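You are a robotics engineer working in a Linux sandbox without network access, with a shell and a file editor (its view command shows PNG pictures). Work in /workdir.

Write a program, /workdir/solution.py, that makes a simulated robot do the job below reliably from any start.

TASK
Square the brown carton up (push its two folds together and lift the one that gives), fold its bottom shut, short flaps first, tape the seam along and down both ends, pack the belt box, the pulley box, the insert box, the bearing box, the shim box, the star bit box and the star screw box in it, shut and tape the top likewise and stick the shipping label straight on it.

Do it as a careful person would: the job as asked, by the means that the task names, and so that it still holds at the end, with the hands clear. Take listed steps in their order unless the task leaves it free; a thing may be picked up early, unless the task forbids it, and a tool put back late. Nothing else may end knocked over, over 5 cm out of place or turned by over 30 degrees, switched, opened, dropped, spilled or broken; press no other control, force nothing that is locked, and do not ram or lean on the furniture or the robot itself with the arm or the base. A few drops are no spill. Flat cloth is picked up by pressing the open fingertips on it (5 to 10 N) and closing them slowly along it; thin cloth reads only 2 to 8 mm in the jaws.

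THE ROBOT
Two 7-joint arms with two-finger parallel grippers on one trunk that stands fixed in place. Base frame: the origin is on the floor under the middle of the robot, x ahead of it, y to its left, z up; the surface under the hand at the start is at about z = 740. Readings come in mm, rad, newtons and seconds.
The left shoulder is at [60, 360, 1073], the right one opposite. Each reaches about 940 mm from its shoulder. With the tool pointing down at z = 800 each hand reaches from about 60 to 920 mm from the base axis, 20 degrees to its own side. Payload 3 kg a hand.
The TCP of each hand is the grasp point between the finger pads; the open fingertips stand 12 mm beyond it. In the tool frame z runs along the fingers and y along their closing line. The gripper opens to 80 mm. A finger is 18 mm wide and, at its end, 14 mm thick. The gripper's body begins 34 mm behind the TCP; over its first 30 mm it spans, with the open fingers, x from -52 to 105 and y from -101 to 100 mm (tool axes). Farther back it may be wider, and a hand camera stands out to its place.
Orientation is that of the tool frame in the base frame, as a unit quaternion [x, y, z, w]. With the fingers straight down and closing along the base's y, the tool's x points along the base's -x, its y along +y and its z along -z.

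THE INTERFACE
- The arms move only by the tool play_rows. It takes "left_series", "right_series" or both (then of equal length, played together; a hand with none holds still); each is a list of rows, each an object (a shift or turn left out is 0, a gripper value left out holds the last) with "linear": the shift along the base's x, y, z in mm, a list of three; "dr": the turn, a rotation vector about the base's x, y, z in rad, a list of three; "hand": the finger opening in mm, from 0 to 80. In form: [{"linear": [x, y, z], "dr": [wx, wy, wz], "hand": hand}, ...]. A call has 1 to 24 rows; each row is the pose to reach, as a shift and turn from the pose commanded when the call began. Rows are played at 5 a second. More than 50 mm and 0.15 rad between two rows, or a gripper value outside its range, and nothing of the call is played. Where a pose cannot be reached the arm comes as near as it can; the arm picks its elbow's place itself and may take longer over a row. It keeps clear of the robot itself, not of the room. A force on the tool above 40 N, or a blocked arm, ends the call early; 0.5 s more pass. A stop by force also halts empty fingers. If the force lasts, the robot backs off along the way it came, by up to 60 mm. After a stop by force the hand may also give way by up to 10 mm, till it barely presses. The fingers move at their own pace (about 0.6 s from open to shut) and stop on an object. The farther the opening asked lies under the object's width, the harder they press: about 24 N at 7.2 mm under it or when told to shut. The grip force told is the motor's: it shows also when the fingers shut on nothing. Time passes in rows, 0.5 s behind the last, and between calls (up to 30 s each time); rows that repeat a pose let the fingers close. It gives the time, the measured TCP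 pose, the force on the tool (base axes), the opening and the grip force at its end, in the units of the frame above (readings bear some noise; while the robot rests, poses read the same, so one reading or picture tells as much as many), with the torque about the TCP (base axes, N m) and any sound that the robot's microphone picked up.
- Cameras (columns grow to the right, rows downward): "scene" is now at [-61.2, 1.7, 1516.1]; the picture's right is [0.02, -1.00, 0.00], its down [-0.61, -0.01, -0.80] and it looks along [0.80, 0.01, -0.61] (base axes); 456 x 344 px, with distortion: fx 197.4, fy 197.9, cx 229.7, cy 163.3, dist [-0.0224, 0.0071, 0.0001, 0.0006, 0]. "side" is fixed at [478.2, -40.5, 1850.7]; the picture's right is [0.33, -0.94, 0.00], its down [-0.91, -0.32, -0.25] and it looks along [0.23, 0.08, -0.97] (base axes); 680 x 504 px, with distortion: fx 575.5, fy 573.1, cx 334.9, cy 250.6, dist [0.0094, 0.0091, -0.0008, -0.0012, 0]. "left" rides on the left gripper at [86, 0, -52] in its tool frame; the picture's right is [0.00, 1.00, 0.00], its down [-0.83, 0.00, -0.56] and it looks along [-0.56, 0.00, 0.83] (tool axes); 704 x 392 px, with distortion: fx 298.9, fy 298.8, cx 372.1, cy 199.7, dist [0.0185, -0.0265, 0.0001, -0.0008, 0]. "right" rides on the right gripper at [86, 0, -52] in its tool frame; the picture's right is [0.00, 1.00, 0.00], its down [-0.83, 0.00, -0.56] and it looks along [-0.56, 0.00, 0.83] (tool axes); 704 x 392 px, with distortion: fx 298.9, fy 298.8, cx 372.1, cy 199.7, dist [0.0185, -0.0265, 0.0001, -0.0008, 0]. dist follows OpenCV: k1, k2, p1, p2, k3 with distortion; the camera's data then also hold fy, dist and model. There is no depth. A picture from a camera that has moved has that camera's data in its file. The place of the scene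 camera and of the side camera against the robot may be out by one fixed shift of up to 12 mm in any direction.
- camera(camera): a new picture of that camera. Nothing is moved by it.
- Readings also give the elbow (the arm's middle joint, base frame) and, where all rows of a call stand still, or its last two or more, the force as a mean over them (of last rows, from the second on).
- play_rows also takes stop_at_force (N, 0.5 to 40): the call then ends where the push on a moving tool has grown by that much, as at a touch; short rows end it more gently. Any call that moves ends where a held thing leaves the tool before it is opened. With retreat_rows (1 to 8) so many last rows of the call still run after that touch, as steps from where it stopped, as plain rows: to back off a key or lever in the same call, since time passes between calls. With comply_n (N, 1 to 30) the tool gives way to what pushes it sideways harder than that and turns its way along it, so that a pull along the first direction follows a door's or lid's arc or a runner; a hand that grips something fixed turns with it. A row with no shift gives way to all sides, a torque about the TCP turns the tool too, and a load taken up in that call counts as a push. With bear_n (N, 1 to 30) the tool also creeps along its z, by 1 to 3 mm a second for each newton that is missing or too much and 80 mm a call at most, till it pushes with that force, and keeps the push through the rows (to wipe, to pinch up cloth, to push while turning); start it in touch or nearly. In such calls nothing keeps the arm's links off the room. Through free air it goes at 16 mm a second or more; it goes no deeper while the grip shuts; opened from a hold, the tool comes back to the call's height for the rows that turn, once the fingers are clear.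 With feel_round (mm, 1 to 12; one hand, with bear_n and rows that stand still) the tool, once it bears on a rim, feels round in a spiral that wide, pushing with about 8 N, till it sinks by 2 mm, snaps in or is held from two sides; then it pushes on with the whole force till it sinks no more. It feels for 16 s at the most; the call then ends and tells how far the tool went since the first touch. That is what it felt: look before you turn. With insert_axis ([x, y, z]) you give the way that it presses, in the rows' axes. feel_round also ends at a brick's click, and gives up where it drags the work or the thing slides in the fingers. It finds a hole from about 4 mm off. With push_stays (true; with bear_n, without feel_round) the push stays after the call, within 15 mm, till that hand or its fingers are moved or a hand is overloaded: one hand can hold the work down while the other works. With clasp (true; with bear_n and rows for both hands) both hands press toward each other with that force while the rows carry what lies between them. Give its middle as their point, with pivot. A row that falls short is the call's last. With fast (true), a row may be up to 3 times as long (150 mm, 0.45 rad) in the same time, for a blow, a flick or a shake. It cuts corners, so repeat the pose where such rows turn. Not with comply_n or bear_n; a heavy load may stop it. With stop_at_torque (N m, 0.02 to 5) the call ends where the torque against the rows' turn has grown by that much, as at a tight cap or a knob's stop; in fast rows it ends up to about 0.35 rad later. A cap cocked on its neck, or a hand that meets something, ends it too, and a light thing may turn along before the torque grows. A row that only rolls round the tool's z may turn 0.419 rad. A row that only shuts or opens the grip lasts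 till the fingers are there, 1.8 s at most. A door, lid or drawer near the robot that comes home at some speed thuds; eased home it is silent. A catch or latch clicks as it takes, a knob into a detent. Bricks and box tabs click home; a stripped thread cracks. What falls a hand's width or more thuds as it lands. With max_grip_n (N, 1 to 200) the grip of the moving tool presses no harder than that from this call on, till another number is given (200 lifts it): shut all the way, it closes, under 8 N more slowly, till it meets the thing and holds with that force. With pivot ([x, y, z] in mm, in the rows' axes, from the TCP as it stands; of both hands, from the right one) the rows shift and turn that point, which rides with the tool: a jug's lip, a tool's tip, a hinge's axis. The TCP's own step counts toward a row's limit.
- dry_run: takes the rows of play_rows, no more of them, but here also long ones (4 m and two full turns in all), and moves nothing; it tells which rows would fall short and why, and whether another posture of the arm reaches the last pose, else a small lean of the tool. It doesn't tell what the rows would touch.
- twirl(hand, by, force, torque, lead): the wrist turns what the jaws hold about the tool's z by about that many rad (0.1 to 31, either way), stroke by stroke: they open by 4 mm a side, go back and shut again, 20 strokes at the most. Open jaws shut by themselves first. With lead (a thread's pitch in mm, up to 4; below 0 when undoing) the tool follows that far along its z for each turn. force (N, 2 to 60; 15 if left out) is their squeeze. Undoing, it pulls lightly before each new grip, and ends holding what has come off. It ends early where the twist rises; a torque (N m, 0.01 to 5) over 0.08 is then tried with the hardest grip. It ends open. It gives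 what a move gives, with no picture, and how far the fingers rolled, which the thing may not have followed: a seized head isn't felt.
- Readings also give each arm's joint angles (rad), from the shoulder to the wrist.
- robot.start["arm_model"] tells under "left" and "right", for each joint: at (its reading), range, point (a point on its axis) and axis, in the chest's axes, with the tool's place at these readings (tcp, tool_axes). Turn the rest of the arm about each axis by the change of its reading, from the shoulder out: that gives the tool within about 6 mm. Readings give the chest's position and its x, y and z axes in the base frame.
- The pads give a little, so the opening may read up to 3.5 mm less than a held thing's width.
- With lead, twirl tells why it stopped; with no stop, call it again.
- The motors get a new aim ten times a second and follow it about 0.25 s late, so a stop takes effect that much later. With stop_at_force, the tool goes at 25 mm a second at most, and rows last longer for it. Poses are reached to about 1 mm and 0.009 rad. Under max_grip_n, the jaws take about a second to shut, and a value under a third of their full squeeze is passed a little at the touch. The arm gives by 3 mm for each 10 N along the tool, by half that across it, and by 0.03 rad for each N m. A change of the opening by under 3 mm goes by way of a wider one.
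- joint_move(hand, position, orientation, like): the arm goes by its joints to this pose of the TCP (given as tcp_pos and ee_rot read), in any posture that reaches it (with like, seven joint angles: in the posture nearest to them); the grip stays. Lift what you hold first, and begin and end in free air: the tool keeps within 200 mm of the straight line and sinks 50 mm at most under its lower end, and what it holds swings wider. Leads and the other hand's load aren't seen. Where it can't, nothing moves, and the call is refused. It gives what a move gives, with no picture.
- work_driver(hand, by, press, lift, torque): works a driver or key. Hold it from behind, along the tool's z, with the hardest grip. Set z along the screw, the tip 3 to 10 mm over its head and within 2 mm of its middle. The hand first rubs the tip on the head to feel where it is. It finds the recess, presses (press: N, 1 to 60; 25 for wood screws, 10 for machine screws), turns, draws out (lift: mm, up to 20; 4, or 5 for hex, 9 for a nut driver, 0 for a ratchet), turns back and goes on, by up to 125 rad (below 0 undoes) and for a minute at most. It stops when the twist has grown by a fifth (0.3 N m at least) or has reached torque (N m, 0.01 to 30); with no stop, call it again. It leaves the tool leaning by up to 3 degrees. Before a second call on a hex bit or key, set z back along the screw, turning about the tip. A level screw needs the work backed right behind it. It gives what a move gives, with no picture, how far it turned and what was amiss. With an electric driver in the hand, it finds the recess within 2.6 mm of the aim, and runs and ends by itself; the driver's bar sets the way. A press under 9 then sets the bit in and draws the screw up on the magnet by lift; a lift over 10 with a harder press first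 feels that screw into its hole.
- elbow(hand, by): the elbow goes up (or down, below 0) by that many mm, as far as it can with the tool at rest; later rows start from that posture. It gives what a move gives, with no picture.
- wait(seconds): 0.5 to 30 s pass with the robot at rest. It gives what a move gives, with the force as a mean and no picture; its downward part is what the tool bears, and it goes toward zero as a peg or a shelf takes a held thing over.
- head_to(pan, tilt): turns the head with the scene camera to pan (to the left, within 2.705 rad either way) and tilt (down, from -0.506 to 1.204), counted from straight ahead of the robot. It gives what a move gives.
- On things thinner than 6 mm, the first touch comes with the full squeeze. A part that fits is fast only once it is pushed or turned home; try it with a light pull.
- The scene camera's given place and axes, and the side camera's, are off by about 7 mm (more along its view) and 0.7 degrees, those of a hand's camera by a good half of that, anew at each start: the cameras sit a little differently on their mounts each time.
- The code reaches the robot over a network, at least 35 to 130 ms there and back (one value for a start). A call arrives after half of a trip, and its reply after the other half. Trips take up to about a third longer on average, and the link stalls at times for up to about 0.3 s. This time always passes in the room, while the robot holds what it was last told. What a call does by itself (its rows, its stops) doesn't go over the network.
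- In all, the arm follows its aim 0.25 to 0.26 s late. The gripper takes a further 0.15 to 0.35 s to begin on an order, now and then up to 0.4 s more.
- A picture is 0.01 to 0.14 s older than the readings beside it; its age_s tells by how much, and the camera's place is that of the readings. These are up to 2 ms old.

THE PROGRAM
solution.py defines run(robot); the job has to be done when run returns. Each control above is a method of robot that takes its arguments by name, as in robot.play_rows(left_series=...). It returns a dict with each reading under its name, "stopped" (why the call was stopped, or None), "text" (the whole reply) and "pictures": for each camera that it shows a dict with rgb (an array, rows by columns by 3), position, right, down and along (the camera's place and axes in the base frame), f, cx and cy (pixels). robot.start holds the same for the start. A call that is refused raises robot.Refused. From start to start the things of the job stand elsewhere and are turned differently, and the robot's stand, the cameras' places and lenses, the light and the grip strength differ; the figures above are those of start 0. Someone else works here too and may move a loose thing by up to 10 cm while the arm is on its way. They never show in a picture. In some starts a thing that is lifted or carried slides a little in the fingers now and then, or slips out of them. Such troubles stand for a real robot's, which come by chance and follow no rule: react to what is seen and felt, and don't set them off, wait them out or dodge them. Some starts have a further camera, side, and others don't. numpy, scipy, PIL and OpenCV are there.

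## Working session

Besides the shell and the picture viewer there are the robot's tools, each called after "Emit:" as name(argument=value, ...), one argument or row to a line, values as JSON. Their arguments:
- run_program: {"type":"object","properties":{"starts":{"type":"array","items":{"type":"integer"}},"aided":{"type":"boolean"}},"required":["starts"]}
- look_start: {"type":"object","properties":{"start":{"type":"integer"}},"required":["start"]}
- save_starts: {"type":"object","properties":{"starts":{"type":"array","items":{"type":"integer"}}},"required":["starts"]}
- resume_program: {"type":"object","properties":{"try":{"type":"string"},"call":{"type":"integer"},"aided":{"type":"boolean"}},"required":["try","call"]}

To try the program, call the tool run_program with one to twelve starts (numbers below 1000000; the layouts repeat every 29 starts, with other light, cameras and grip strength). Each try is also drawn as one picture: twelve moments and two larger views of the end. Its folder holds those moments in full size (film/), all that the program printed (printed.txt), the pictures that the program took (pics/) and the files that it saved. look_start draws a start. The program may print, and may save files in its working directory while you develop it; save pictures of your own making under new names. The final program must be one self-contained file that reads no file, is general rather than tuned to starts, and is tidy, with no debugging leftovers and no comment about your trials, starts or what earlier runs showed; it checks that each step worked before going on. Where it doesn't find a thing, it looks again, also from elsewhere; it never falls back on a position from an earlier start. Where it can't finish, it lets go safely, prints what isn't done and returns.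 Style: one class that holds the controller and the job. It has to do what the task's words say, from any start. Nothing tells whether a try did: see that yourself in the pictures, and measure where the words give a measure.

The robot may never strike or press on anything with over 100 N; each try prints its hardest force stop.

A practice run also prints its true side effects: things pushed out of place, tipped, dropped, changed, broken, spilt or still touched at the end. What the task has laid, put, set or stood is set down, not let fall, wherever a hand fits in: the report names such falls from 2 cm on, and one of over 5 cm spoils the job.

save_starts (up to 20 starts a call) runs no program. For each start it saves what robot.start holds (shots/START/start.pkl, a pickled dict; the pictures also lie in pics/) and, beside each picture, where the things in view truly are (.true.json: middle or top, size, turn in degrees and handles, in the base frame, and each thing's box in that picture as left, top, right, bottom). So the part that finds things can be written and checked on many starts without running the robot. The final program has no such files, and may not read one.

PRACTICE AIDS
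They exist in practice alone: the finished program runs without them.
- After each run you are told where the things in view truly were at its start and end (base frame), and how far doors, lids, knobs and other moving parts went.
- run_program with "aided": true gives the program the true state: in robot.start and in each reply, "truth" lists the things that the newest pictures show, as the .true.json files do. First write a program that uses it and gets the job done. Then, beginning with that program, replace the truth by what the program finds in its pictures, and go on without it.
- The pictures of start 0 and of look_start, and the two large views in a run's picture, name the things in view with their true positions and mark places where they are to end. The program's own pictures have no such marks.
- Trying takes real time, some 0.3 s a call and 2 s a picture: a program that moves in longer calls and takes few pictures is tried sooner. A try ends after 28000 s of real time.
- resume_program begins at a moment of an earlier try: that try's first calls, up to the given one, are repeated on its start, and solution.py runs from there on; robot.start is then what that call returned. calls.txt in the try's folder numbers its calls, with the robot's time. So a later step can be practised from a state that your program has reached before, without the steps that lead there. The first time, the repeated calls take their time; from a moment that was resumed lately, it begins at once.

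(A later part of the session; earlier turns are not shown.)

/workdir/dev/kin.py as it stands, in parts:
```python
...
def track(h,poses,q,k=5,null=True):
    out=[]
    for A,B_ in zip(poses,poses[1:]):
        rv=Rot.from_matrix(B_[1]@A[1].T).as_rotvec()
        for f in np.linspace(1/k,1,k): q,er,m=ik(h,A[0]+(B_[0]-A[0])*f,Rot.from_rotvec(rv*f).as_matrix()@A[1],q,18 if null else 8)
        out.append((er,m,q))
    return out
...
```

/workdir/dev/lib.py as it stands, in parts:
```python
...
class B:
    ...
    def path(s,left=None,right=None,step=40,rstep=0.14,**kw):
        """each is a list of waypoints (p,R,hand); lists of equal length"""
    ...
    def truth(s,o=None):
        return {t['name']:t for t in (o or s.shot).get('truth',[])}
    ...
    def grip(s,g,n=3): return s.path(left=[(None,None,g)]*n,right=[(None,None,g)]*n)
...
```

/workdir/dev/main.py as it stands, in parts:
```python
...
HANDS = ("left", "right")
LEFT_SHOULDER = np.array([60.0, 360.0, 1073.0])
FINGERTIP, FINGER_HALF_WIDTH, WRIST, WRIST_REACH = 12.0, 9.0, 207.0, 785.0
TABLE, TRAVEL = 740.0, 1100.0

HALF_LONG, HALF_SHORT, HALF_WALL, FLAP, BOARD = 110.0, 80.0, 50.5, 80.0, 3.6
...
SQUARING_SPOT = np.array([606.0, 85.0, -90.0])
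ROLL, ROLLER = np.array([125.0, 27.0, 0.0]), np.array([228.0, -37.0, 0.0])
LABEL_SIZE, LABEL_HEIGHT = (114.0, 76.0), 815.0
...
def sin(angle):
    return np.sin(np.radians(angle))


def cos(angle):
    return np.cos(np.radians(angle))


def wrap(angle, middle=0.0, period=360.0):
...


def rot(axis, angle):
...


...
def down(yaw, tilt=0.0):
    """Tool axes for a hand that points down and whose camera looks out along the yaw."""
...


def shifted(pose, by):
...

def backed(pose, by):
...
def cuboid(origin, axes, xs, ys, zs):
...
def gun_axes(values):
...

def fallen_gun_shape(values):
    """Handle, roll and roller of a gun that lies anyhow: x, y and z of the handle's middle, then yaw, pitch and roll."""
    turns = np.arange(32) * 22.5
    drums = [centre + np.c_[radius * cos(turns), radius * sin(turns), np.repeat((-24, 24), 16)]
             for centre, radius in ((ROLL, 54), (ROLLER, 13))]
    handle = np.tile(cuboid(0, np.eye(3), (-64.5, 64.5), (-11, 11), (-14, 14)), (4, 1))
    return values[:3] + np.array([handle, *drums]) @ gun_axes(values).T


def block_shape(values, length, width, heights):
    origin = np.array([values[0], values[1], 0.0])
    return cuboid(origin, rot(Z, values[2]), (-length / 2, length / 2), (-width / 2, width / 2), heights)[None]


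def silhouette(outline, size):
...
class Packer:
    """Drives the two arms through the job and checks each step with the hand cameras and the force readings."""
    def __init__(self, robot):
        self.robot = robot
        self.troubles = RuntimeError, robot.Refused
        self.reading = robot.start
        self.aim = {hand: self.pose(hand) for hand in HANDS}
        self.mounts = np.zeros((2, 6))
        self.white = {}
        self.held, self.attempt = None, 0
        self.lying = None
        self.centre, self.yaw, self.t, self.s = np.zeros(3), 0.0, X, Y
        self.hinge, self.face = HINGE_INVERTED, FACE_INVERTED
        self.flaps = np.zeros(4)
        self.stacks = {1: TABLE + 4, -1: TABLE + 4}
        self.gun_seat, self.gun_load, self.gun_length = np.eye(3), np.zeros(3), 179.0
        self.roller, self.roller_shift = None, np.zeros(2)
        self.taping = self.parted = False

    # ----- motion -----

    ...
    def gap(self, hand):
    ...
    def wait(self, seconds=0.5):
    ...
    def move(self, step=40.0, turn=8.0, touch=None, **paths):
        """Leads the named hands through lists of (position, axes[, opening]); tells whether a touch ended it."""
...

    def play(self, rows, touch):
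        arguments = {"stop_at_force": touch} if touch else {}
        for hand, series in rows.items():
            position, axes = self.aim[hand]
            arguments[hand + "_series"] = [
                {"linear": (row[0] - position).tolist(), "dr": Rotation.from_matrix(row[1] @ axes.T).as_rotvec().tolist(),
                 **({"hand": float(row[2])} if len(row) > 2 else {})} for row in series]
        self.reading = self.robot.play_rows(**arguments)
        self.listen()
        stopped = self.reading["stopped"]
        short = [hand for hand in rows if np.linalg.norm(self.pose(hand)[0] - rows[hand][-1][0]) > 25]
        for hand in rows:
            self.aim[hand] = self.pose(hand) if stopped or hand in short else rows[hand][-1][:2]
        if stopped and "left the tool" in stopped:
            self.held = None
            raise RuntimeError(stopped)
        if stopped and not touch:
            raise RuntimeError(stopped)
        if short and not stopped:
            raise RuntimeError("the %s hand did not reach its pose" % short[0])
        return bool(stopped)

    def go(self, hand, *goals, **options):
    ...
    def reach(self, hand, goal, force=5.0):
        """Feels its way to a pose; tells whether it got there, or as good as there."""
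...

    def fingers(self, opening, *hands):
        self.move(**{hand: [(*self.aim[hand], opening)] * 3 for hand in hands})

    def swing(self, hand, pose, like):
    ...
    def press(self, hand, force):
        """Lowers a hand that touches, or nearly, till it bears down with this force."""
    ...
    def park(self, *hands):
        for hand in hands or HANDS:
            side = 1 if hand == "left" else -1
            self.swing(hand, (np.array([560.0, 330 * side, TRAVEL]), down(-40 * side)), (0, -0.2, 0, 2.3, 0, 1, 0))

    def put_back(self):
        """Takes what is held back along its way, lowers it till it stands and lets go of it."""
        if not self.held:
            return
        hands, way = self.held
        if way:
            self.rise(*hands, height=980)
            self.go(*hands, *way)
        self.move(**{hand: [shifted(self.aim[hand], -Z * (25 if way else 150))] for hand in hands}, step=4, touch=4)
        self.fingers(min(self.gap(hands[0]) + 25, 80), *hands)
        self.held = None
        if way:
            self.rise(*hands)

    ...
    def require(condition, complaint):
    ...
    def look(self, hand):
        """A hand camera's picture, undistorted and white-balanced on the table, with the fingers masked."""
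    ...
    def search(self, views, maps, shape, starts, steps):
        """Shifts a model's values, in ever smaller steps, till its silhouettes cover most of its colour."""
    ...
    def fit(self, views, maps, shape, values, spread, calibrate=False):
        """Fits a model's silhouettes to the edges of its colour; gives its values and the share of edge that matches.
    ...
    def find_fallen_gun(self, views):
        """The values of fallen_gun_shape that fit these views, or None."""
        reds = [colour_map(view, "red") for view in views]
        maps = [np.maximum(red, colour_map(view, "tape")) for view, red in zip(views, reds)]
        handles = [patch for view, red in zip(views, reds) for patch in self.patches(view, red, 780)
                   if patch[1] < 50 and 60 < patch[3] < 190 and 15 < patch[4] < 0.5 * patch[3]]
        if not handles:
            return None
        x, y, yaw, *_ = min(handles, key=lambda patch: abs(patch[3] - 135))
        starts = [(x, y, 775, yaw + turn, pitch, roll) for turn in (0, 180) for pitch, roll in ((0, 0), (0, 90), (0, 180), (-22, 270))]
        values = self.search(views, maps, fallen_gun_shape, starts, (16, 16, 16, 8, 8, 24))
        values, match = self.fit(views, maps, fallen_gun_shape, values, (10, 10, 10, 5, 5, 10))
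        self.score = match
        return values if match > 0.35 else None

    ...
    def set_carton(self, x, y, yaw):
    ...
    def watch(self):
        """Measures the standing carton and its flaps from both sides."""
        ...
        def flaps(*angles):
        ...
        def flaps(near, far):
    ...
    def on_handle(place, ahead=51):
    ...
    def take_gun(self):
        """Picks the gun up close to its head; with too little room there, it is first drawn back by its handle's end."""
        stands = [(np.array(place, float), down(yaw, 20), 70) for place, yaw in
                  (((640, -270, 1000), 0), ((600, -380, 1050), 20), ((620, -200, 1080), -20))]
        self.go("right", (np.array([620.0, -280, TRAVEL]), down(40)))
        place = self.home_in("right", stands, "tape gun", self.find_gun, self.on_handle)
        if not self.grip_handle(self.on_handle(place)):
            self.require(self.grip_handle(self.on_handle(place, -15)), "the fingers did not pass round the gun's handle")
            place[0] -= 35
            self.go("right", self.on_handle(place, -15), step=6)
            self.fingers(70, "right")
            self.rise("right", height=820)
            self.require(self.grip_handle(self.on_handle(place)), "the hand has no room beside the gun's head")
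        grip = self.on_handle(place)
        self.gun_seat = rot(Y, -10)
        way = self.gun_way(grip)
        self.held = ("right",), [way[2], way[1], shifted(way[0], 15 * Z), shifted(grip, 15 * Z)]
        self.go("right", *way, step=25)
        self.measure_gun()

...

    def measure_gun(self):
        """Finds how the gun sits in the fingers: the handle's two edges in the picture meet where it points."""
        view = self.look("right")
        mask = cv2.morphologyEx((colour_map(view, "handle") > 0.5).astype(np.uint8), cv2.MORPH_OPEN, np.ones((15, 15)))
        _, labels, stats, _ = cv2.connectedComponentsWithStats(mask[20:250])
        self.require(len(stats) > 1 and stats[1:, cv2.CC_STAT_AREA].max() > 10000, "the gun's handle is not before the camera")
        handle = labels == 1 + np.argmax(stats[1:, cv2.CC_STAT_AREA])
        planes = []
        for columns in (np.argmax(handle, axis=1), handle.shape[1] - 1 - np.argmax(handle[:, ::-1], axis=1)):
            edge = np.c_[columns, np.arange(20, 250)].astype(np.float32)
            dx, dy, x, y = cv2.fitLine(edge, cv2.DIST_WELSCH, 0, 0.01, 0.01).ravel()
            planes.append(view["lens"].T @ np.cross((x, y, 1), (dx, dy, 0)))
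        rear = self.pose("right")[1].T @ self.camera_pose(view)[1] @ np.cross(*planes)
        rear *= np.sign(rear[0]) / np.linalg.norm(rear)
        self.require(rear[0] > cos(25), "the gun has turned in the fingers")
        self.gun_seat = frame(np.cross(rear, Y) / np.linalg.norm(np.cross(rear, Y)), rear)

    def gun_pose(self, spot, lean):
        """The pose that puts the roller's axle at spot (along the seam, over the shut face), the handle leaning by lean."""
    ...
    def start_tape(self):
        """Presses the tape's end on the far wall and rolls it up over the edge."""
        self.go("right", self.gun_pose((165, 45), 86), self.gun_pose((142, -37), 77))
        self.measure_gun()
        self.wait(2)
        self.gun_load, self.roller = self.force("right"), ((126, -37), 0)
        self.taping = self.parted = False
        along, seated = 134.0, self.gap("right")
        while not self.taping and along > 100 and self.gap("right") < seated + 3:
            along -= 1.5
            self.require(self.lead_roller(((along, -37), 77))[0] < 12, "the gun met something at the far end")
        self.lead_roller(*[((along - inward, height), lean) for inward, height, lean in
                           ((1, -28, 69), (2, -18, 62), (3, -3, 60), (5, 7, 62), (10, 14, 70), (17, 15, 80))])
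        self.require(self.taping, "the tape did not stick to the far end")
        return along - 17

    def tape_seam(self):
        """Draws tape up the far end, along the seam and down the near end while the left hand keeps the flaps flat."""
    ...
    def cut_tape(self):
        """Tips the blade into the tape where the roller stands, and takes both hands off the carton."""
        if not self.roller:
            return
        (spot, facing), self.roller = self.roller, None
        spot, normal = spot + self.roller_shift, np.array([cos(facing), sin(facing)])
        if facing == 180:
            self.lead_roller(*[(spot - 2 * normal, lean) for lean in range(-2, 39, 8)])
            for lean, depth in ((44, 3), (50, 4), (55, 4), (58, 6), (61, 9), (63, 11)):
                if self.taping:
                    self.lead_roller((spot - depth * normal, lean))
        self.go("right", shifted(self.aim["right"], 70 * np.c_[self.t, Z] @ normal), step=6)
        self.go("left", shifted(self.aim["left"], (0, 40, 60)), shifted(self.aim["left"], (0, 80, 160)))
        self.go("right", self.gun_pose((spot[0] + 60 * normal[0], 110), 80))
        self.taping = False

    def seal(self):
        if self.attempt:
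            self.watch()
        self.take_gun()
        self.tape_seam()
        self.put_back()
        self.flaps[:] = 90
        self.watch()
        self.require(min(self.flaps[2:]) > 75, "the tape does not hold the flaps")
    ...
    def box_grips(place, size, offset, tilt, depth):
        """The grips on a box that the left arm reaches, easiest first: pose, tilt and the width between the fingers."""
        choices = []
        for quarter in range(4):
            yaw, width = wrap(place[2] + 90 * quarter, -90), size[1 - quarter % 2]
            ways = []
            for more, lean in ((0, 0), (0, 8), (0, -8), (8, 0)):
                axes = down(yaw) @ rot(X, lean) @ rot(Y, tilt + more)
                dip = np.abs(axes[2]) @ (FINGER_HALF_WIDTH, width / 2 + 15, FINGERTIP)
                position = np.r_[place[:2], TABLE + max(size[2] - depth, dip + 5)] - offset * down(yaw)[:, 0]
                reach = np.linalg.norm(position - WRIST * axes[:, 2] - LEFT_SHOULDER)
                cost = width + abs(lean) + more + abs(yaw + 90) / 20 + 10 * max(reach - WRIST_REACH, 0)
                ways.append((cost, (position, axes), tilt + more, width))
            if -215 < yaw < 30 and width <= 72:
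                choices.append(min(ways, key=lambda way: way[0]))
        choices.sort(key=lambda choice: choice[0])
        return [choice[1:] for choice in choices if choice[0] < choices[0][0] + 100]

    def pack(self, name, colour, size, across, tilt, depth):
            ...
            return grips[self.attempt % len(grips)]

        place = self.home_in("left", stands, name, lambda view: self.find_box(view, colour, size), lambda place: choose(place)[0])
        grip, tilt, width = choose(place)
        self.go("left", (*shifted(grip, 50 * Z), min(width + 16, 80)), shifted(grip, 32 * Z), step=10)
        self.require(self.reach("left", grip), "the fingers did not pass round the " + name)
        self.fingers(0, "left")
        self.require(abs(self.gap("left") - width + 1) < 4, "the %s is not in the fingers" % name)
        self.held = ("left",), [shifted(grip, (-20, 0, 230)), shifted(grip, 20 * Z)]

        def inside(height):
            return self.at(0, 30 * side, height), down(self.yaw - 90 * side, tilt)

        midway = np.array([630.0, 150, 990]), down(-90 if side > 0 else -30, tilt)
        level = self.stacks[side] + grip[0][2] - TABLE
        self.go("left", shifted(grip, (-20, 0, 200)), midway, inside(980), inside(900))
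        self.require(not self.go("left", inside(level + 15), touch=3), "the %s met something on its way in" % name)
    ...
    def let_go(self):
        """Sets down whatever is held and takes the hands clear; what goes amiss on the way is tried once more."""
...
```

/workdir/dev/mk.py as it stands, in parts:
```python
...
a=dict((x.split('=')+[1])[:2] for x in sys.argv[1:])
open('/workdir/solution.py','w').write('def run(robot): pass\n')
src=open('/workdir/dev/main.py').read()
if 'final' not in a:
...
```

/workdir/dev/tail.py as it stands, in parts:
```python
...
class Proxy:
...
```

View /workdir/tmp/m.png

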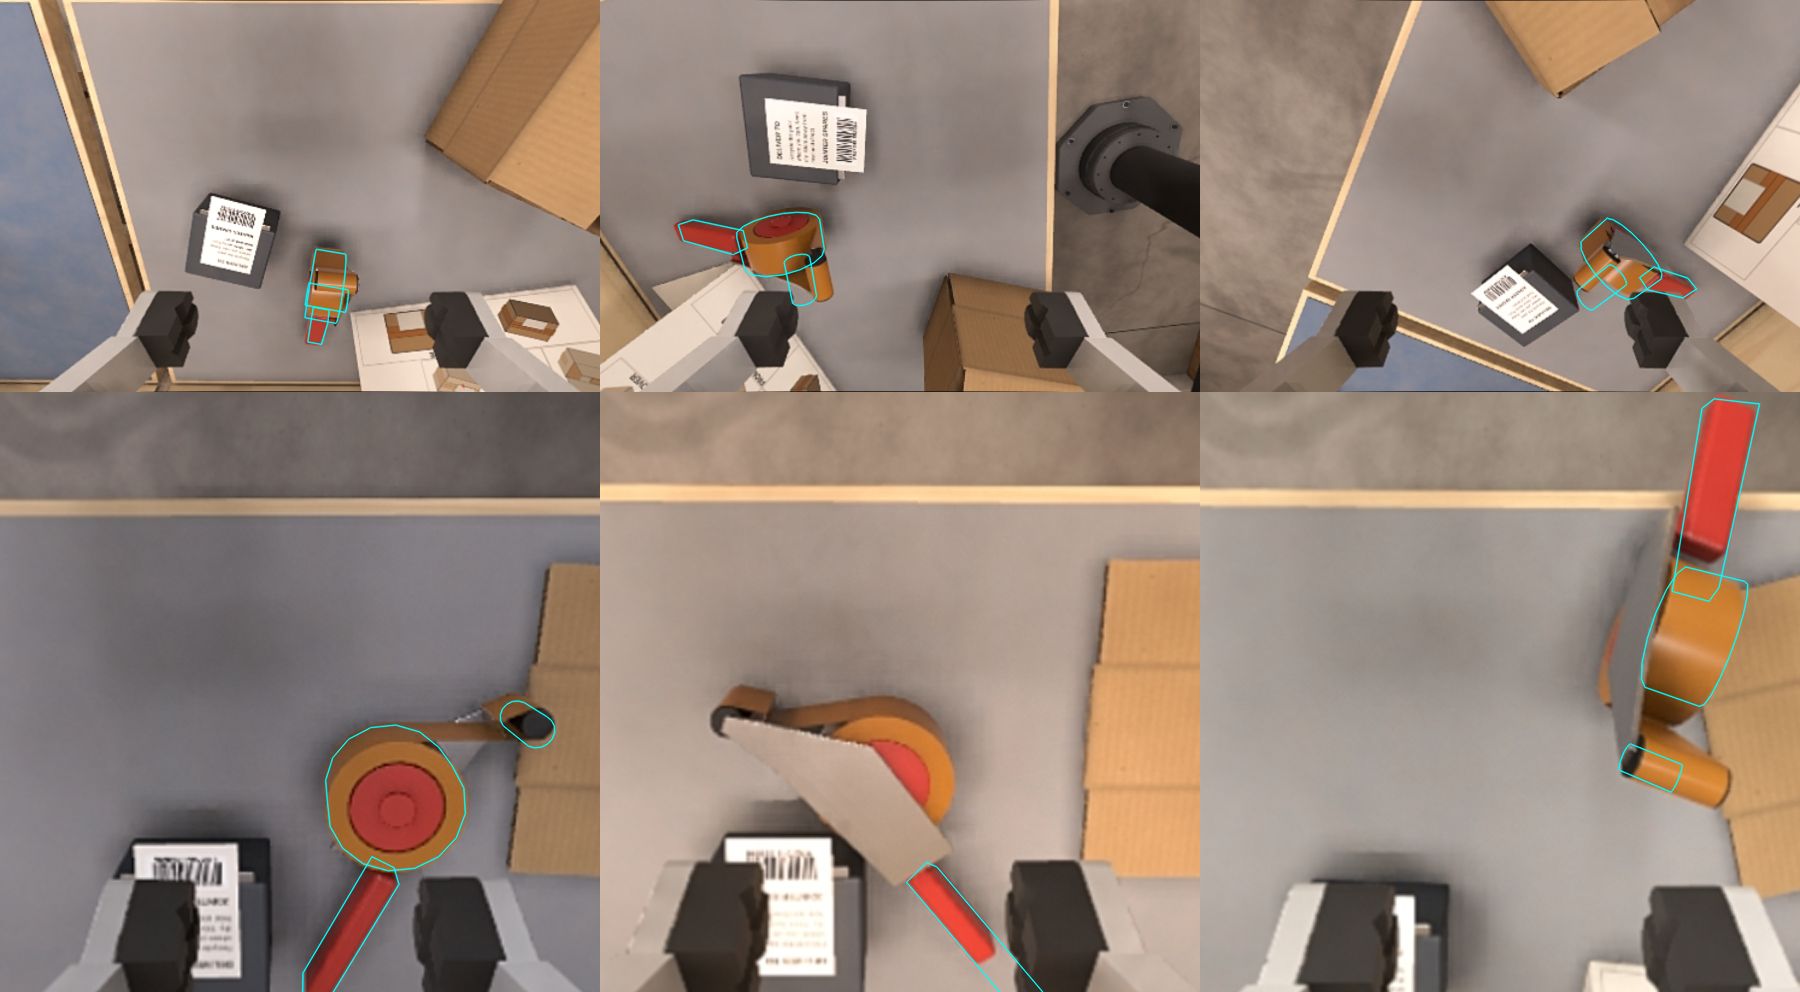

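```bash
cd /workdir; python3 - <<'EOF'
s=open('dev/main.py').read()
def rep(a,b,n=1):
    global s
    assert s.count(a)==n,(s.count(a),a); s=s.replace(a,b)
def between(a,b,new):
    global s
    i=s.index(a); j=s.index(b,i); s=s[:i]+new+s[j:]
rep('''LEFT_SHOULDER = np.array([60.0, 360.0, 1073.0])
''','''SIDES = {"left": 1, "right": -1}
SHOULDERS = {hand: np.array([60.0, 360.0 * side, 1073.0]) for hand, side in SIDES.items()}
''')
rep('- LEFT_SHOULDER)','- SHOULDERS["left"])')
rep('''TABLE, TRAVEL = 740.0, 1100.0
''','''HAND_BODY = np.hstack([part.reshape(3, -1) for part in (
    np.mgrid[-21:21:2j, -101:101:9j, -103:-34:3j], np.mgrid[-52:110:6j, -30:30:3j, -84:-44:2j],
    np.mgrid[-45:45:3j, -45:45:3j, -250:-110:5j])]).T
TABLE, TRAVEL = 740.0, 1100.0
''')
rep('''ROLL, ROLLER =''','''GUN_SPOT = np.array([670.0, -270.0])
ROLL, ROLLER =''')
between('def fallen_gun_shape','def block_shape','''def fallen_gun_shape(values):
    """Handle, roll and roller of a gun that lies anyhow: x, y and z of the handle's middle, then yaw, pitch and roll.

    Upside down, the gun's plate hides half of the roll."""
    turns, axes = np.arange(32) * 22.5, gun_axes(values)
    roll, roller = (centre + np.c_[radius * cos(turns), radius * sin(turns), np.repeat((-24, 24), 16)]
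                    for centre, radius in ((ROLL, 54), (ROLLER, 13)))
    if axes[2, 2] < -0.7:
        roll[:, 1] = np.maximum(roll[:, 1], ROLL[1] + 5)
    handle = np.tile(cuboid(0, np.eye(3), (-64.5, 64.5), (-11, 11), (-14, 14)), (4, 1))
    return values[:3] + np.array([handle, roll, roller]) @ axes.T


''')
between('        starts = [(x, y, 775, yaw + turn','        self.score = match','''        starts = [(x, y, 770, yaw + turn, pitch, roll) for turn in (0, 180) for pitch, roll in ((0, 0), (0, 90), (0, 180), (-26, 270))]
        values = self.search(views, maps, fallen_gun_shape, starts, (16, 16, 8, 8, 4, 0))
        values, match = self.fit(views, maps, fallen_gun_shape, values, (10, 10, 10, 5, 5, 10))
''')
rep("match > 0.35 else None","match > 0.3 else None")
rep("def play(self, rows, touch):\n        arguments = {\"stop_at_force\": touch} if touch else {}\n","def play(self, rows, touch=None, **arguments):\n        if touch:\n            arguments[\"stop_at_force\"] = touch\n")
rep('''    def fingers(self, opening, *hands):
        self.move(**{hand: [(*self.aim[hand], opening)] * 3 for hand in hands})
''','''    def fingers(self, opening, *hands, most=200):
        self.play({hand: [(*self.aim[hand], opening)] * 3 for hand in hands}, max_grip_n=most)
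''')
rep('''            side = 1 if hand == "left" else -1
            self.swing(hand, (np.array([560.0, 330 * side, TRAVEL]), down(-40 * side)), (0, -0.2, 0, 2.3, 0, 1, 0))
''','''            self.swing(hand, (np.array([560.0, 330 * SIDES[hand], TRAVEL]), down(-40 * SIDES[hand])), (0, -0.2, 0, 2.3, 0, 1, 0))

    def has_room(self, hand, pose):
        """Whether the arm reaches this pose with the hand clear of the table and of the standing carton."""
        position, axes = pose
        along, across, height = np.abs((position + HAND_BODY @ axes.T - self.centre) @ rot(Z, self.yaw)).T
        margin = 15 + np.clip(height - self.hinge + 10, 0, 70) * (min(self.flaps) < -10)
        meets = (along < HALF_LONG + margin) & (across < HALF_SHORT + margin) & (height < self.hinge + FLAP + 10)
        return (not meets.any() and height.min() > TABLE + 10
                and np.linalg.norm(position - WRIST * axes[:, 2] - SHOULDERS[hand]) < WRIST_REACH - 5)

    def shove(self, hand, tip, way, force=0):
        """Moves the shut fingertips from tip along way: beside a thing to tip it over, or bearing on its top to slide it."""
        leans = (rot(rot(Z, toward) @ Y, -lean) @ down(-yaw * SIDES[hand])
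                 for lean in (0, 15, 30, 45) for toward in range(0, 360, 30) for yaw in (90, 45, 135, 0))
        poses = ((tip - FINGERTIP * axes[:, 2], axes) for axes in leans)
        pose = next((pose for pose in poses if self.has_room(hand, pose) and self.has_room(hand, shifted(pose, way))), None)
        self.require(pose, "what fell lies out of reach")
        self.go(hand, (*shifted(backed(pose, 120), 130 * Z), 0), backed(pose, 120), backed(pose, 50))
        touched = self.go(hand, shifted(pose, -1.5 * force * Z), touch=3)
        if force and touched:
            self.press(hand, force)
        if touched == bool(force):
            self.go(hand, shifted(self.aim[hand], way), touch=15)
        self.go(hand, backed(self.aim[hand], 120), shifted(backed(self.aim[hand], 120), 130 * Z))
''')
rep('''        if way:
            self.rise(*hands, height=980)
            self.go(*hands, *way)
''','''        if way:
            self.go(*hands, *way, step=25)
''')
rep('''        self.held = ("left",), [shifted(grip, (-20, 0, 230)), shifted(grip, 20 * Z)]''','''        self.held = ("left",), [shifted(grip, (-20, 0, 230)), shifted(grip, 20 * Z)]''')
between('        grip = self.on_handle(place)\n        self.gun_seat','    def measure_gun','''        self.gun_home = self.gun_home or tuple(place)
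        self.gun_astray, self.gun_seat = True, rot(Y, -10)
        self.held = ("right",), self.gun_way(self.gun_home)[::-1]
        self.go("right", *self.gun_way(place)[1:], step=25)
        self.measure_gun()

    def gun_way(self, place):
        """From the table to where the gun stands on its head. Its weight would twist it in the pads while it lies flat,
        so its head stays low till it is tipped up and on edge."""
        position, axes = self.on_handle(place)
        rear, left, _ = (axes @ rot(Y, -10)).T
        return [(position + rise, rot(left, pitch) @ rot(rear, -roll) @ axes)
                for rise, pitch, roll in (((0, 0, 15), 0, 0), ((-15, 0, 135), 28, 40), ((-25, 0, 185), 42, 62))]

    def restore_gun(self):
        """Brings a gun that has slipped out of the fingers back to where it lay, hub up."""
        for _ in range(6 * self.gun_astray):
            views = []
            for place, yaw in (((700, -300, 1120), 0), ((740, -400, 1100), 80), ((720, -200, 1100), -60)):
                self.go("right", (np.array(place, float), down(yaw, 10), 80))
                views.append(self.look("right"))
            values = self.find_fallen_gun(views)
            self.require(values is not None, "the fallen tape gun was not found")
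            hub, roll = gun_axes(values)[:, 2], values[:3] + gun_axes(values) @ ROLL
            grips = [(values[:3] - 48 * gun_axes(values)[:, 0], down(wrap(values[3] + turn, 80), tilt))
                     for tilt in (0, 15, -15, 30, -30, 45) for turn in (0, 180) if abs(wrap(values[3] + turn - 80)) < 150]
            grips = [grip for grip in grips if self.has_room("right", grip)]
            if hub[2] > 0.9 and np.linalg.norm(values[:2] - self.gun_home[:2]) < 35 and abs(wrap(values[3] - self.gun_home[2])) < 20:
                self.gun_astray = False
                return
            if abs(hub[2]) < 0.7:
                push = np.r_[-hub[:2], 0] / np.linalg.norm(hub[:2])
                self.shove("right", roll + 30 * Z - 55 * push, 80 * push)
            elif grips and np.linalg.norm(roll[:2] - GUN_SPOT) < 130:
                self.dangle_gun(grips[0], values)
            else:
                self.shove("right", roll + 28 * Z, np.r_[GUN_SPOT - roll[:2], 0], 8)
        self.require(not self.gun_astray, "the fallen tape gun could not be put right")

    def dangle_gun(self, grip, values):
        """Lets the gun hang from a light grip on its handle's end, turns its hub ahead and lays it down where it belongs."""
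        self.go("right", (*shifted(backed(grip, 100), 200 * Z), 60), backed(grip, 100), backed(grip, 50))
        self.require(self.reach("right", grip), "the fingers did not pass round the gun's handle")
        self.fingers(0, "right", most=10)
        self.require(19 < self.gap("right") < 30, "the gun's handle is not in the fingers")
        ahead, spot = rot(Z, values[3]) @ X, np.r_[GUN_SPOT, TABLE + 325]
        self.go("right", *[(grip[0] + 175 * (1 - cos(angle)) * ahead + 300 * sin(angle) * Z, grip[1]) for angle in range(15, 91, 15)], step=20)
        start = wrap(np.degrees(np.arctan2(*grip[1][1::-1, 1])) - 90, 80)
        end = wrap(start - values[3] + self.gun_home[2] + 180 * (gun_axes(values)[2, 2] < 0), 80)
        ahead, left, _ = rot(Z, self.gun_home[2]).T
        home, axes = np.r_[self.gun_home[:2], 0] - 48 * ahead, rot(left, -25) @ down(end)
        over = home + 170 * ahead + spot[2] * Z
        self.go("right", *[(spot, down(yaw)) for yaw in np.linspace(start, end, 4)], (over, axes), step=15, turn=5)
        self.require(self.go("right", (over - 60 * Z, axes), step=4, touch=2), "the gun does not hang from the fingers")
        length = self.aim["right"][0][2] - TABLE
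        self.go("right", *[(home + (170 - length * sin(angle)) * ahead + (TABLE + length * cos(angle)) * Z, axes)
                           for angle in range(5, 41, 5)], (home + 770 * Z, axes), step=10)
        self.fingers(60, "right")
        self.rise("right")

''')
rep('''        self.go("right", self.gun_pose((165, 45), 86), self.gun_pose((142, -37), 77))
''','''        self.go("right", shifted(self.gun_pose((170, -50), 72), -110 * self.s), self.gun_pose((160, -37), 77),
                self.gun_pose((142, -37), 77), step=25)
''')
rep('''        self.go("right", shifted(self.aim["right"], 70 * np.c_[self.t, Z] @ normal), step=6)
        self.go("left", shifted(self.aim["left"], (0, 40, 60)), shifted(self.aim["left"], (0, 80, 160)))
        self.go("right", self.gun_pose((spot[0] + 60 * normal[0], 110), 80))
        self.taping = False

    def seal(self):
        if self.attempt:
            self.watch()
        self.take_gun()
        self.tape_seam()
        self.put_back()
        self.flaps[:] = 90
''','''        self.taped = self.parted and facing == 180
        self.go("right", shifted(self.aim["right"], 45 * np.c_[self.t, Z] @ normal), step=6)
        self.go("left", shifted(self.aim["left"], (0, 40, 60)), shifted(self.aim["left"], (0, 80, 160)))
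        along, height = spot[0] + 45 * normal[0], 35 if self.taped else 110
        self.go("right", self.gun_pose((along, height), 65), shifted(self.gun_pose((max(along, 0), height), 55), -170 * self.s))
        self.taping = False

    def seal(self):
        if self.attempt:
            self.watch()
        if not self.taped:
            if self.gun_astray:
                self.restore_gun()
                self.watch()
            self.take_gun()
            self.tape_seam()
            self.put_back()
        self.taped, self.flaps[:] = False, 90
''')
rep('''        self.held = None
        if way:
            self.rise(*hands)
''','''        self.held = None
        if way:
            self.gun_astray = self.gun_astray and hands != ("right",)
            self.rise(*hands)
''')
rep('''        self.taping = self.parted = False

    # ----- motion''','''        self.gun_home, self.gun_astray = None, False
        self.taping = self.parted = self.taped = False

    # ----- motion''')
open('dev/main.py','w').write(s)
EOF
cat > tmp/c1.py <<'EOF'
import sys; sys.path.insert(0,'/workdir/dev')
from kin import *
from main import *
np.set_printoptions(precision=2,suppress=True,linewidth=200)
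p=Packer.__new__(Packer); p.gun_seat=rot(Y,-10); p.gun_length=179.
G=fallen_gun_shape(np.zeros(6)).reshape(-1,3); G=np.r_[G,[(x,y,-28) for x,y in ((60,-30),(60,35),(150,35),(240,-37),(150,-45),(215,-60))]]
def gunpts(pose):
    A=pose[1]@p.gun_seat; ax=np.c_[-A[:,0],A[:,1],-A[:,2]]; return pose[0]+(G-(51,0,0))@ax.T
def dist(P,c,yaw,half):
    d=np.abs((P-c)@rot(Z,yaw))-half; return (np.linalg.norm(np.maximum(d,0),axis=1)+np.minimum(d.max(1),0)).min()
F=[(810,-419,5),(852,-417,-16),(885,-400,-2),(757,-399,-28),(724,-432,-10),(845,-380,0)]
for face,c in ((925,(653,-21,-24)),(845,(662,-10,-17))):
    p.face=face; p.set_carton(*c); way=p.gun_way(np.array([657,-261,2.]))
    out=way+[shifted(p.gun_pose((170,-50),72),-110*p.s),p.gun_pose((160,-37),77),p.gun_pose((142,-37),77)]
    back=[p.gun_pose((-165,-42),63),p.gun_pose((-175,35),65),shifted(p.gun_pose((0,35),55),-170*p.s),way[2]]
    for name,W in (('out',out),('back',back)):
        q=np.array([0,-0.2,0,2.3,0,1,0.]); 
        if name=='out': o=track('right',[(np.array([560,-330,1100.]),down(40))]+W,q)
        else: o=track('right',[out[-1],p.gun_pose((55,13),80),p.gun_pose((-122,10),80),p.gun_pose((-135,-11),-10)]+W,o[-1][2])
        print(face,name,'err',np.array([e for e,_,_ in o]),'margin',np.array([m for _,m,_ in o]))
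        for A,B in zip(W,W[1:]):
            rv=Rot.from_matrix(B[1]@A[1].T).as_rotvec(); r=[]
            for f in np.linspace(0,1,15):
                P=(A[0]+f*(B[0]-A[0]),Rot.from_rotvec(rv*f).as_matrix()@A[1]); g=gunpts(P); h=P[0]+HAND_BODY@P[1].T
                cc=np.r_[c[:2],(740+face)/2]; hh=np.array([113,84,(face-740)/2])
                fd=lambda Q:min(dist(Q,np.r_[x+20*cos(w),y+20*sin(w),778],w,np.array([78,59,38])) for x,y,w in F)
                r.append((dist(g,cc,c[2],hh),dist(h,cc,c[2],hh),g[:,2].min()-740,fd(g),fd(h),935-g[:,0].max(),935-h[:,0].max()))
            print('   ',B[0].round(),'gun/carton hand/carton gun/table gun/feeder hand/feeder gun/card hand/card',np.min(r,0).round())
EOF
python3 tmp/c1.py
```

```text
925 out err [0. 0. 0. 0. 0. 0.] margin [0.92 0.8  0.81 1.1  0.97 0.97]
    [ 693. -259.  903.] gun/carton hand/carton gun/table gun/feeder hand/feeder gun/card hand/card [47. 16. 15.  5. -3. 36. 61.]
    [ 683. -259.  953.] gun/carton hand/carton gun/table gun/feeder hand/feeder gun/card hand/card [49. 78. 33. 13. 39. 75. 61.]
    [ 745. -182. 1057.] gun/carton hand/carton gun/table gun/feeder hand/feeder gun/card hand/card [30. 94. 50. 21. 71. 87. 79.]
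    [ 795.  -84. 1071.] gun/carton hand/carton gun/table gun/feeder hand/feeder gun/card hand/card [ 21.  77. 124. 119. 148.  42.  56.]
    [ 779.  -77. 1071.] gun/carton hand/carton gun/table gun/feeder hand/feeder gun/card hand/card [  3.  76. 137. 219. 170.  42.  56.]
925 back err [0. 0. 0. 0. 0. 0. 0.] margin [0.96 0.56 0.36 0.5  0.41 0.48 0.58]
    [ 455.   67. 1138.] gun/carton hand/carton gun/table gun/feeder hand/feeder gun/card hand/card [ 37.  99. 132. 408. 354. 365. 396.]
    [ 518. -147. 1128.] gun/carton hand/carton gun/table gun/feeder hand/feeder gun/card hand/card [ 23. 149. 208. 233. 314. 300. 340.]
    [ 683. -259.  953.] gun/carton hand/carton gun/table gun/feeder hand/feeder gun/card hand/card [ 59. 129.  50.  21.  71. 121.  79.]
845 out err [0. 0. 0. 0. 0. 0.] margin [0.92 0.8  0.81 0.85 0.72 0.75]
    [ 693. -259.  903.] gun/carton hand/carton gun/table gun/feeder hand/feeder gun/card hand/card [56. 35. 15.  5. -3. 36. 61.]
    [ 683. -259.  953.] gun/carton hand/carton gun/table gun/feeder hand/feeder gun/card hand/card [ 81. 144.  33.  13.  39.  75.  61.]
    [ 773. -159.  977.] gun/carton hand/carton gun/table gun/feeder hand/feeder gun/card hand/card [30. 94. 41. 21. 63. 57. 71.]
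    [811. -56. 991.] gun/carton hand/carton gun/table gun/feeder hand/feeder gun/card hand/card [ 21.  77.  44. 128.  63.  25.  33.]
    [794. -50. 991.] gun/carton hand/carton gun/table gun/feeder hand/feeder gun/card hand/card [  3.  76.  57. 230.  91.  25.  33.]
845 back err [0. 0. 0. 0. 0. 0. 0.] margin [0.97 0.77 0.61 0.63 0.6  0.59 0.63]
    [ 454.   53. 1058.] gun/carton hand/carton gun/table gun/feeder hand/feeder gun/card hand/card [ 37.  99.  52. 376. 289. 363. 388.]
    [ 543. -151. 1048.] gun/carton hand/carton gun/table gun/feeder hand/feeder gun/card hand/card [ 23. 149. 128. 180. 217. 272. 307.]
    [ 683. -259.  953.] gun/carton hand/carton gun/table gun/feeder hand/feeder gun/card hand/card [ 64. 171.  50.  21.  71. 121.  79.]
```

```bash
cd /workdir; cat > dev/x6.py <<'EOF'

def drop(s,phase,u):
    s.take_gun(); way=s.gun_way(s.gun_home)
    if phase=='out': W=way[::-1]; u=2-u if u<2 else u
    if phase=='out' and u>2: W=[way[2],shifted(s.gun_pose((170,-50),72),-110*s.s),s.gun_pose((160,-37),77)]; u-=2
    if phase=='back': W=[way[2],shifted(s.gun_pose((0,35),55),-170*s.s),s.gun_pose((-175,35),65)]
    i=int(u); a,b=W[i],W[i+1]; f=u-i
    end=(a[0]+f*(b[0]-a[0]),Rotation.from_rotvec(f*Rotation.from_matrix(b[1]@a[1].T).as_rotvec()).as_matrix()@a[1])
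    s.go('right',*W[:i+1],end,step=25)
    try: s.fingers(40,'right')
    except Exception as e: print(e)
    s.held=None; s.wait(2); s.let_go()
class G(Dev):
    def find_fallen_gun(s,views):
        r=super().find_fallen_gun(views); k=[v for v in [s.robot.truth.get('red tape gun')] if v]; s.robot.truth.pop('red tape gun',0)
        print('   v%d'%views[-1]['k'],r,'m%.2f'%s.score,k and (k[0]['centre'],k[0]['yaw'],k[0]['tilt']),'#%d'%(s.robot.n+BASE)); return r
def run(robot):
    s = G(Proxy(robot)); s.stage=4; vars(s).update(pickle.loads(STATE))
    if FIRST==4:
        s.seal(); pickle.dump({k: v for k, v in vars(s).items() if k not in ('robot', 'reading', 'troubles')}, open('state05.pkl', 'wb')); print('5@%d'%(s.robot.n+BASE))
    for phase,u in DROPS:
        print('drop',phase,u); drop(s,phase,u)
        for k in range(2):
            try: s.restore_gun(); break
            except s.troubles as e: print('  FAIL',e,[(x.name, x.lineno) for x in traceback.extract_tb(e.__traceback__)][1:-1]); s.let_go()
        else: return
        s.watch()
DROPS=[('out',1.9),('back',0.5),('out',2.6),('back',0.9),('out',3.2)]
EOF
python3 dev/mk.py quiet first=88:30:4 extra=dev/x6.py
```

```text
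resume 088_start30 127
```

Emit:
resume_program(
  try="088_start30",
  call=127,
  aided=true,
)

```text
start 30: the program ran to its end; ended at 778 s after 279 calls; force stops 0; side effects: none; picture: runs/092_start30/film.png
truly, at the start (base frame, mm): brown carton middle [668.0, 97.0, 742.0], turned -91.0 degrees; belt box middle [726.0, 313.0, 754.0], turned -77.0 degrees; brown carton inside top [623.0, 98.0, 823.0], turned -91.0 degrees; pulley box middle [816.0, 326.0, 755.0], turned -87.0 degrees; insert box middle [619.0, 280.0, 751.0], turned -105.0 degrees; bearing box middle [601.0, 445.0, 754.0], turned -100.0 degrees; shim box middle [912.0, 330.0, 750.0], turned -75.0 degrees; star bit box middle [831.0, 425.0, 750.0], turned -91.0 degrees; star screw box middle [720.0, 464.0, 751.0], turned -80.0 degrees; shipping label middle [852.0, -417.0, 815.0], turned -106.0 degrees; brown carton back wall middle [666.0, -63.0, 751.0], turned to 178.0 degrees (shut 90.0, open 0.0); brown carton back top flap middle [758.0, -63.0, 751.0], turned to 0.0 degrees (shut 90.0, open 0.0); red tape gun middle [744.0, -241.0, 769.0], turned 2.0 degrees; brown carton back bottom flap middle [575.0, -62.0, 751.0], turned to 0.0 degrees (shut 90.0, open 0.0); brown carton left bottom flap middle [581.0, 128.0, 748.0], turned to 0.0 degrees (shut 90.0, open 0.0); brown carton front top flap middle [759.0, 96.0, 742.0], turned to 0.0 degrees (shut 90.0, open 0.0)
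truly, at the end (base frame, mm): brown carton middle [623.0, -93.0, 871.0], turned -23.0 degrees; belt box middle [726.0, 313.0, 754.0], turned -77.0 degrees; brown carton inside top [655.0, -18.0, 916.0], turned -23.0 degrees; pulley box middle [816.0, 326.0, 755.0], turned -87.0 degrees; insert box middle [619.0, 280.0, 751.0], turned -105.0 degrees; bearing box middle [601.0, 445.0, 754.0], turned -100.0 degrees; shim box middle [912.0, 330.0, 750.0], turned -75.0 degrees; star bit box middle [831.0, 425.0, 750.0], turned -91.0 degrees; star screw box middle [720.0, 464.0, 751.0], turned -80.0 degrees; shipping label middle [852.0, -417.0, 815.0], turned -106.0 degrees; brown carton front bottom flap middle [639.0, -55.0, 922.0], turned to 90.0 degrees (shut 90.0, open 0.0); red tape gun middle [638.0, -228.0, 769.0], turned 8.0 degrees; brown carton left bottom flap middle [589.0, 10.0, 918.0], turned to 89.7 degrees (shut 90.0, open 0.0); brown carton back bottom flap middle [671.0, 20.0, 922.0], turned to 90.0 degrees (shut 90.0, open 0.0); brown carton right bottom flap middle [721.0, -45.0, 918.0], turned to 89.7 degrees (shut 90.0, open 0.0); brown carton back wall middle [687.0, 58.0, 871.0], turned to 90.4 degrees (shut 90.0, open 0.0)
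truly, parts that move: brown carton back wall turns from 90 (shut) to 0 (open) degrees: 178 at the start, 90.4 to 178 on the way, 90.4 at the end; brown carton back top flap turns from 90 (shut) to 0 (open) degrees: 0 at the start, 0 to 0 on the way, 0 at the end; brown carton back bottom flap turns from 90 (shut) to 0 (open) degrees: 0 at the start, 0 to 90.3 on the way, 90 at the end; brown carton left bottom flap turns from 90 (shut) to 0 (open) degrees: 0 at the start, 0 to 90 on the way, 89.7 at the end; brown carton front top flap turns from 90 (shut) to 0 (open) degrees: 0 at the start, 0 to 1.2 on the way, 1 at the end; brown carton front bottom flap turns from 90 (shut) to 0 (open) degrees: 50.4 at the start, 50.4 to 90.3 on the way, 90 at the end; brown carton right bottom flap turns from 90 (shut) to 0 (open) degrees: 87.6 at the start, 87.6 to 90 on the way, 89.7 at the end; brown carton right wall turns from 90 (shut) to 0 (open) degrees: 89.4 at the start, 89.4 to 89.6 on the way, 89.6 at the end
5@210
drop out 1.9
   v35 [ 554.5 -256.2  767.8   14.6    8.4   78.4] m0.40 ([638.0, -228.0, 769.0], 8.0, 0) #241
   v38 [ 554.2 -255.8  767.2   14.8    8.5   78.6] m0.39 ([638.0, -228.0, 769.0], 8.0, 0) #255
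   v41 [ 554.5 -256.2  767.5   13.9    7.5   78.1] m0.40 ([638.0, -228.0, 769.0], 8.0, 0) #269
   v44 [ 554.3 -256.4  767.6   14.5    8.2   78.2] m0.40 ([638.0, -228.0, 769.0], 8.0, 0) #283
   v47 [ 554.6 -256.6  768.4   14.     7.9   77.1] m0.40 ([638.0, -228.0, 769.0], 8.0, 0) #297
   v50 [ 554.6 -256.5  768.1   14.3    8.    77.8] m0.40 ([638.0, -228.0, 769.0], 8.0, 0) #311
  FAIL the fallen tape gun could not be put right [('restore_gun', 926)]
   v53 [ 554.4 -256.   767.4   14.5    8.1   78.4] m0.40 ([638.0, -228.0, 769.0], 8.0, 0) #328
   v56 [ 554.5 -256.5  767.5   14.5    8.    78. ] m0.40 ([638.0, -228.0, 769.0], 8.0, 0) #342
   v59 [ 554.2 -256.   767.2   15.     8.4   79.6] m0.39 ([638.0, -228.0, 769.0], 8.0, 0) #356
   v62 [ 554.5 -256.2  767.8   14.4    8.2   78. ] m0.39 ([638.0, -228.0, 769.0], 8.0, 0) #370
   v65 [ 554.3 -256.4  767.6   14.2    8.    77.5] m0.41 ([638.0, -228.0, 769.0], 8.0, 0) #384
   v68 [ 554.5 -256.1  767.6   14.6    8.1   78.7] m0.40 ([638.0, -228.0, 769.0], 8.0, 0) #398
  FAIL the fallen tape gun could not be put right [('restore_gun', 926)]
```

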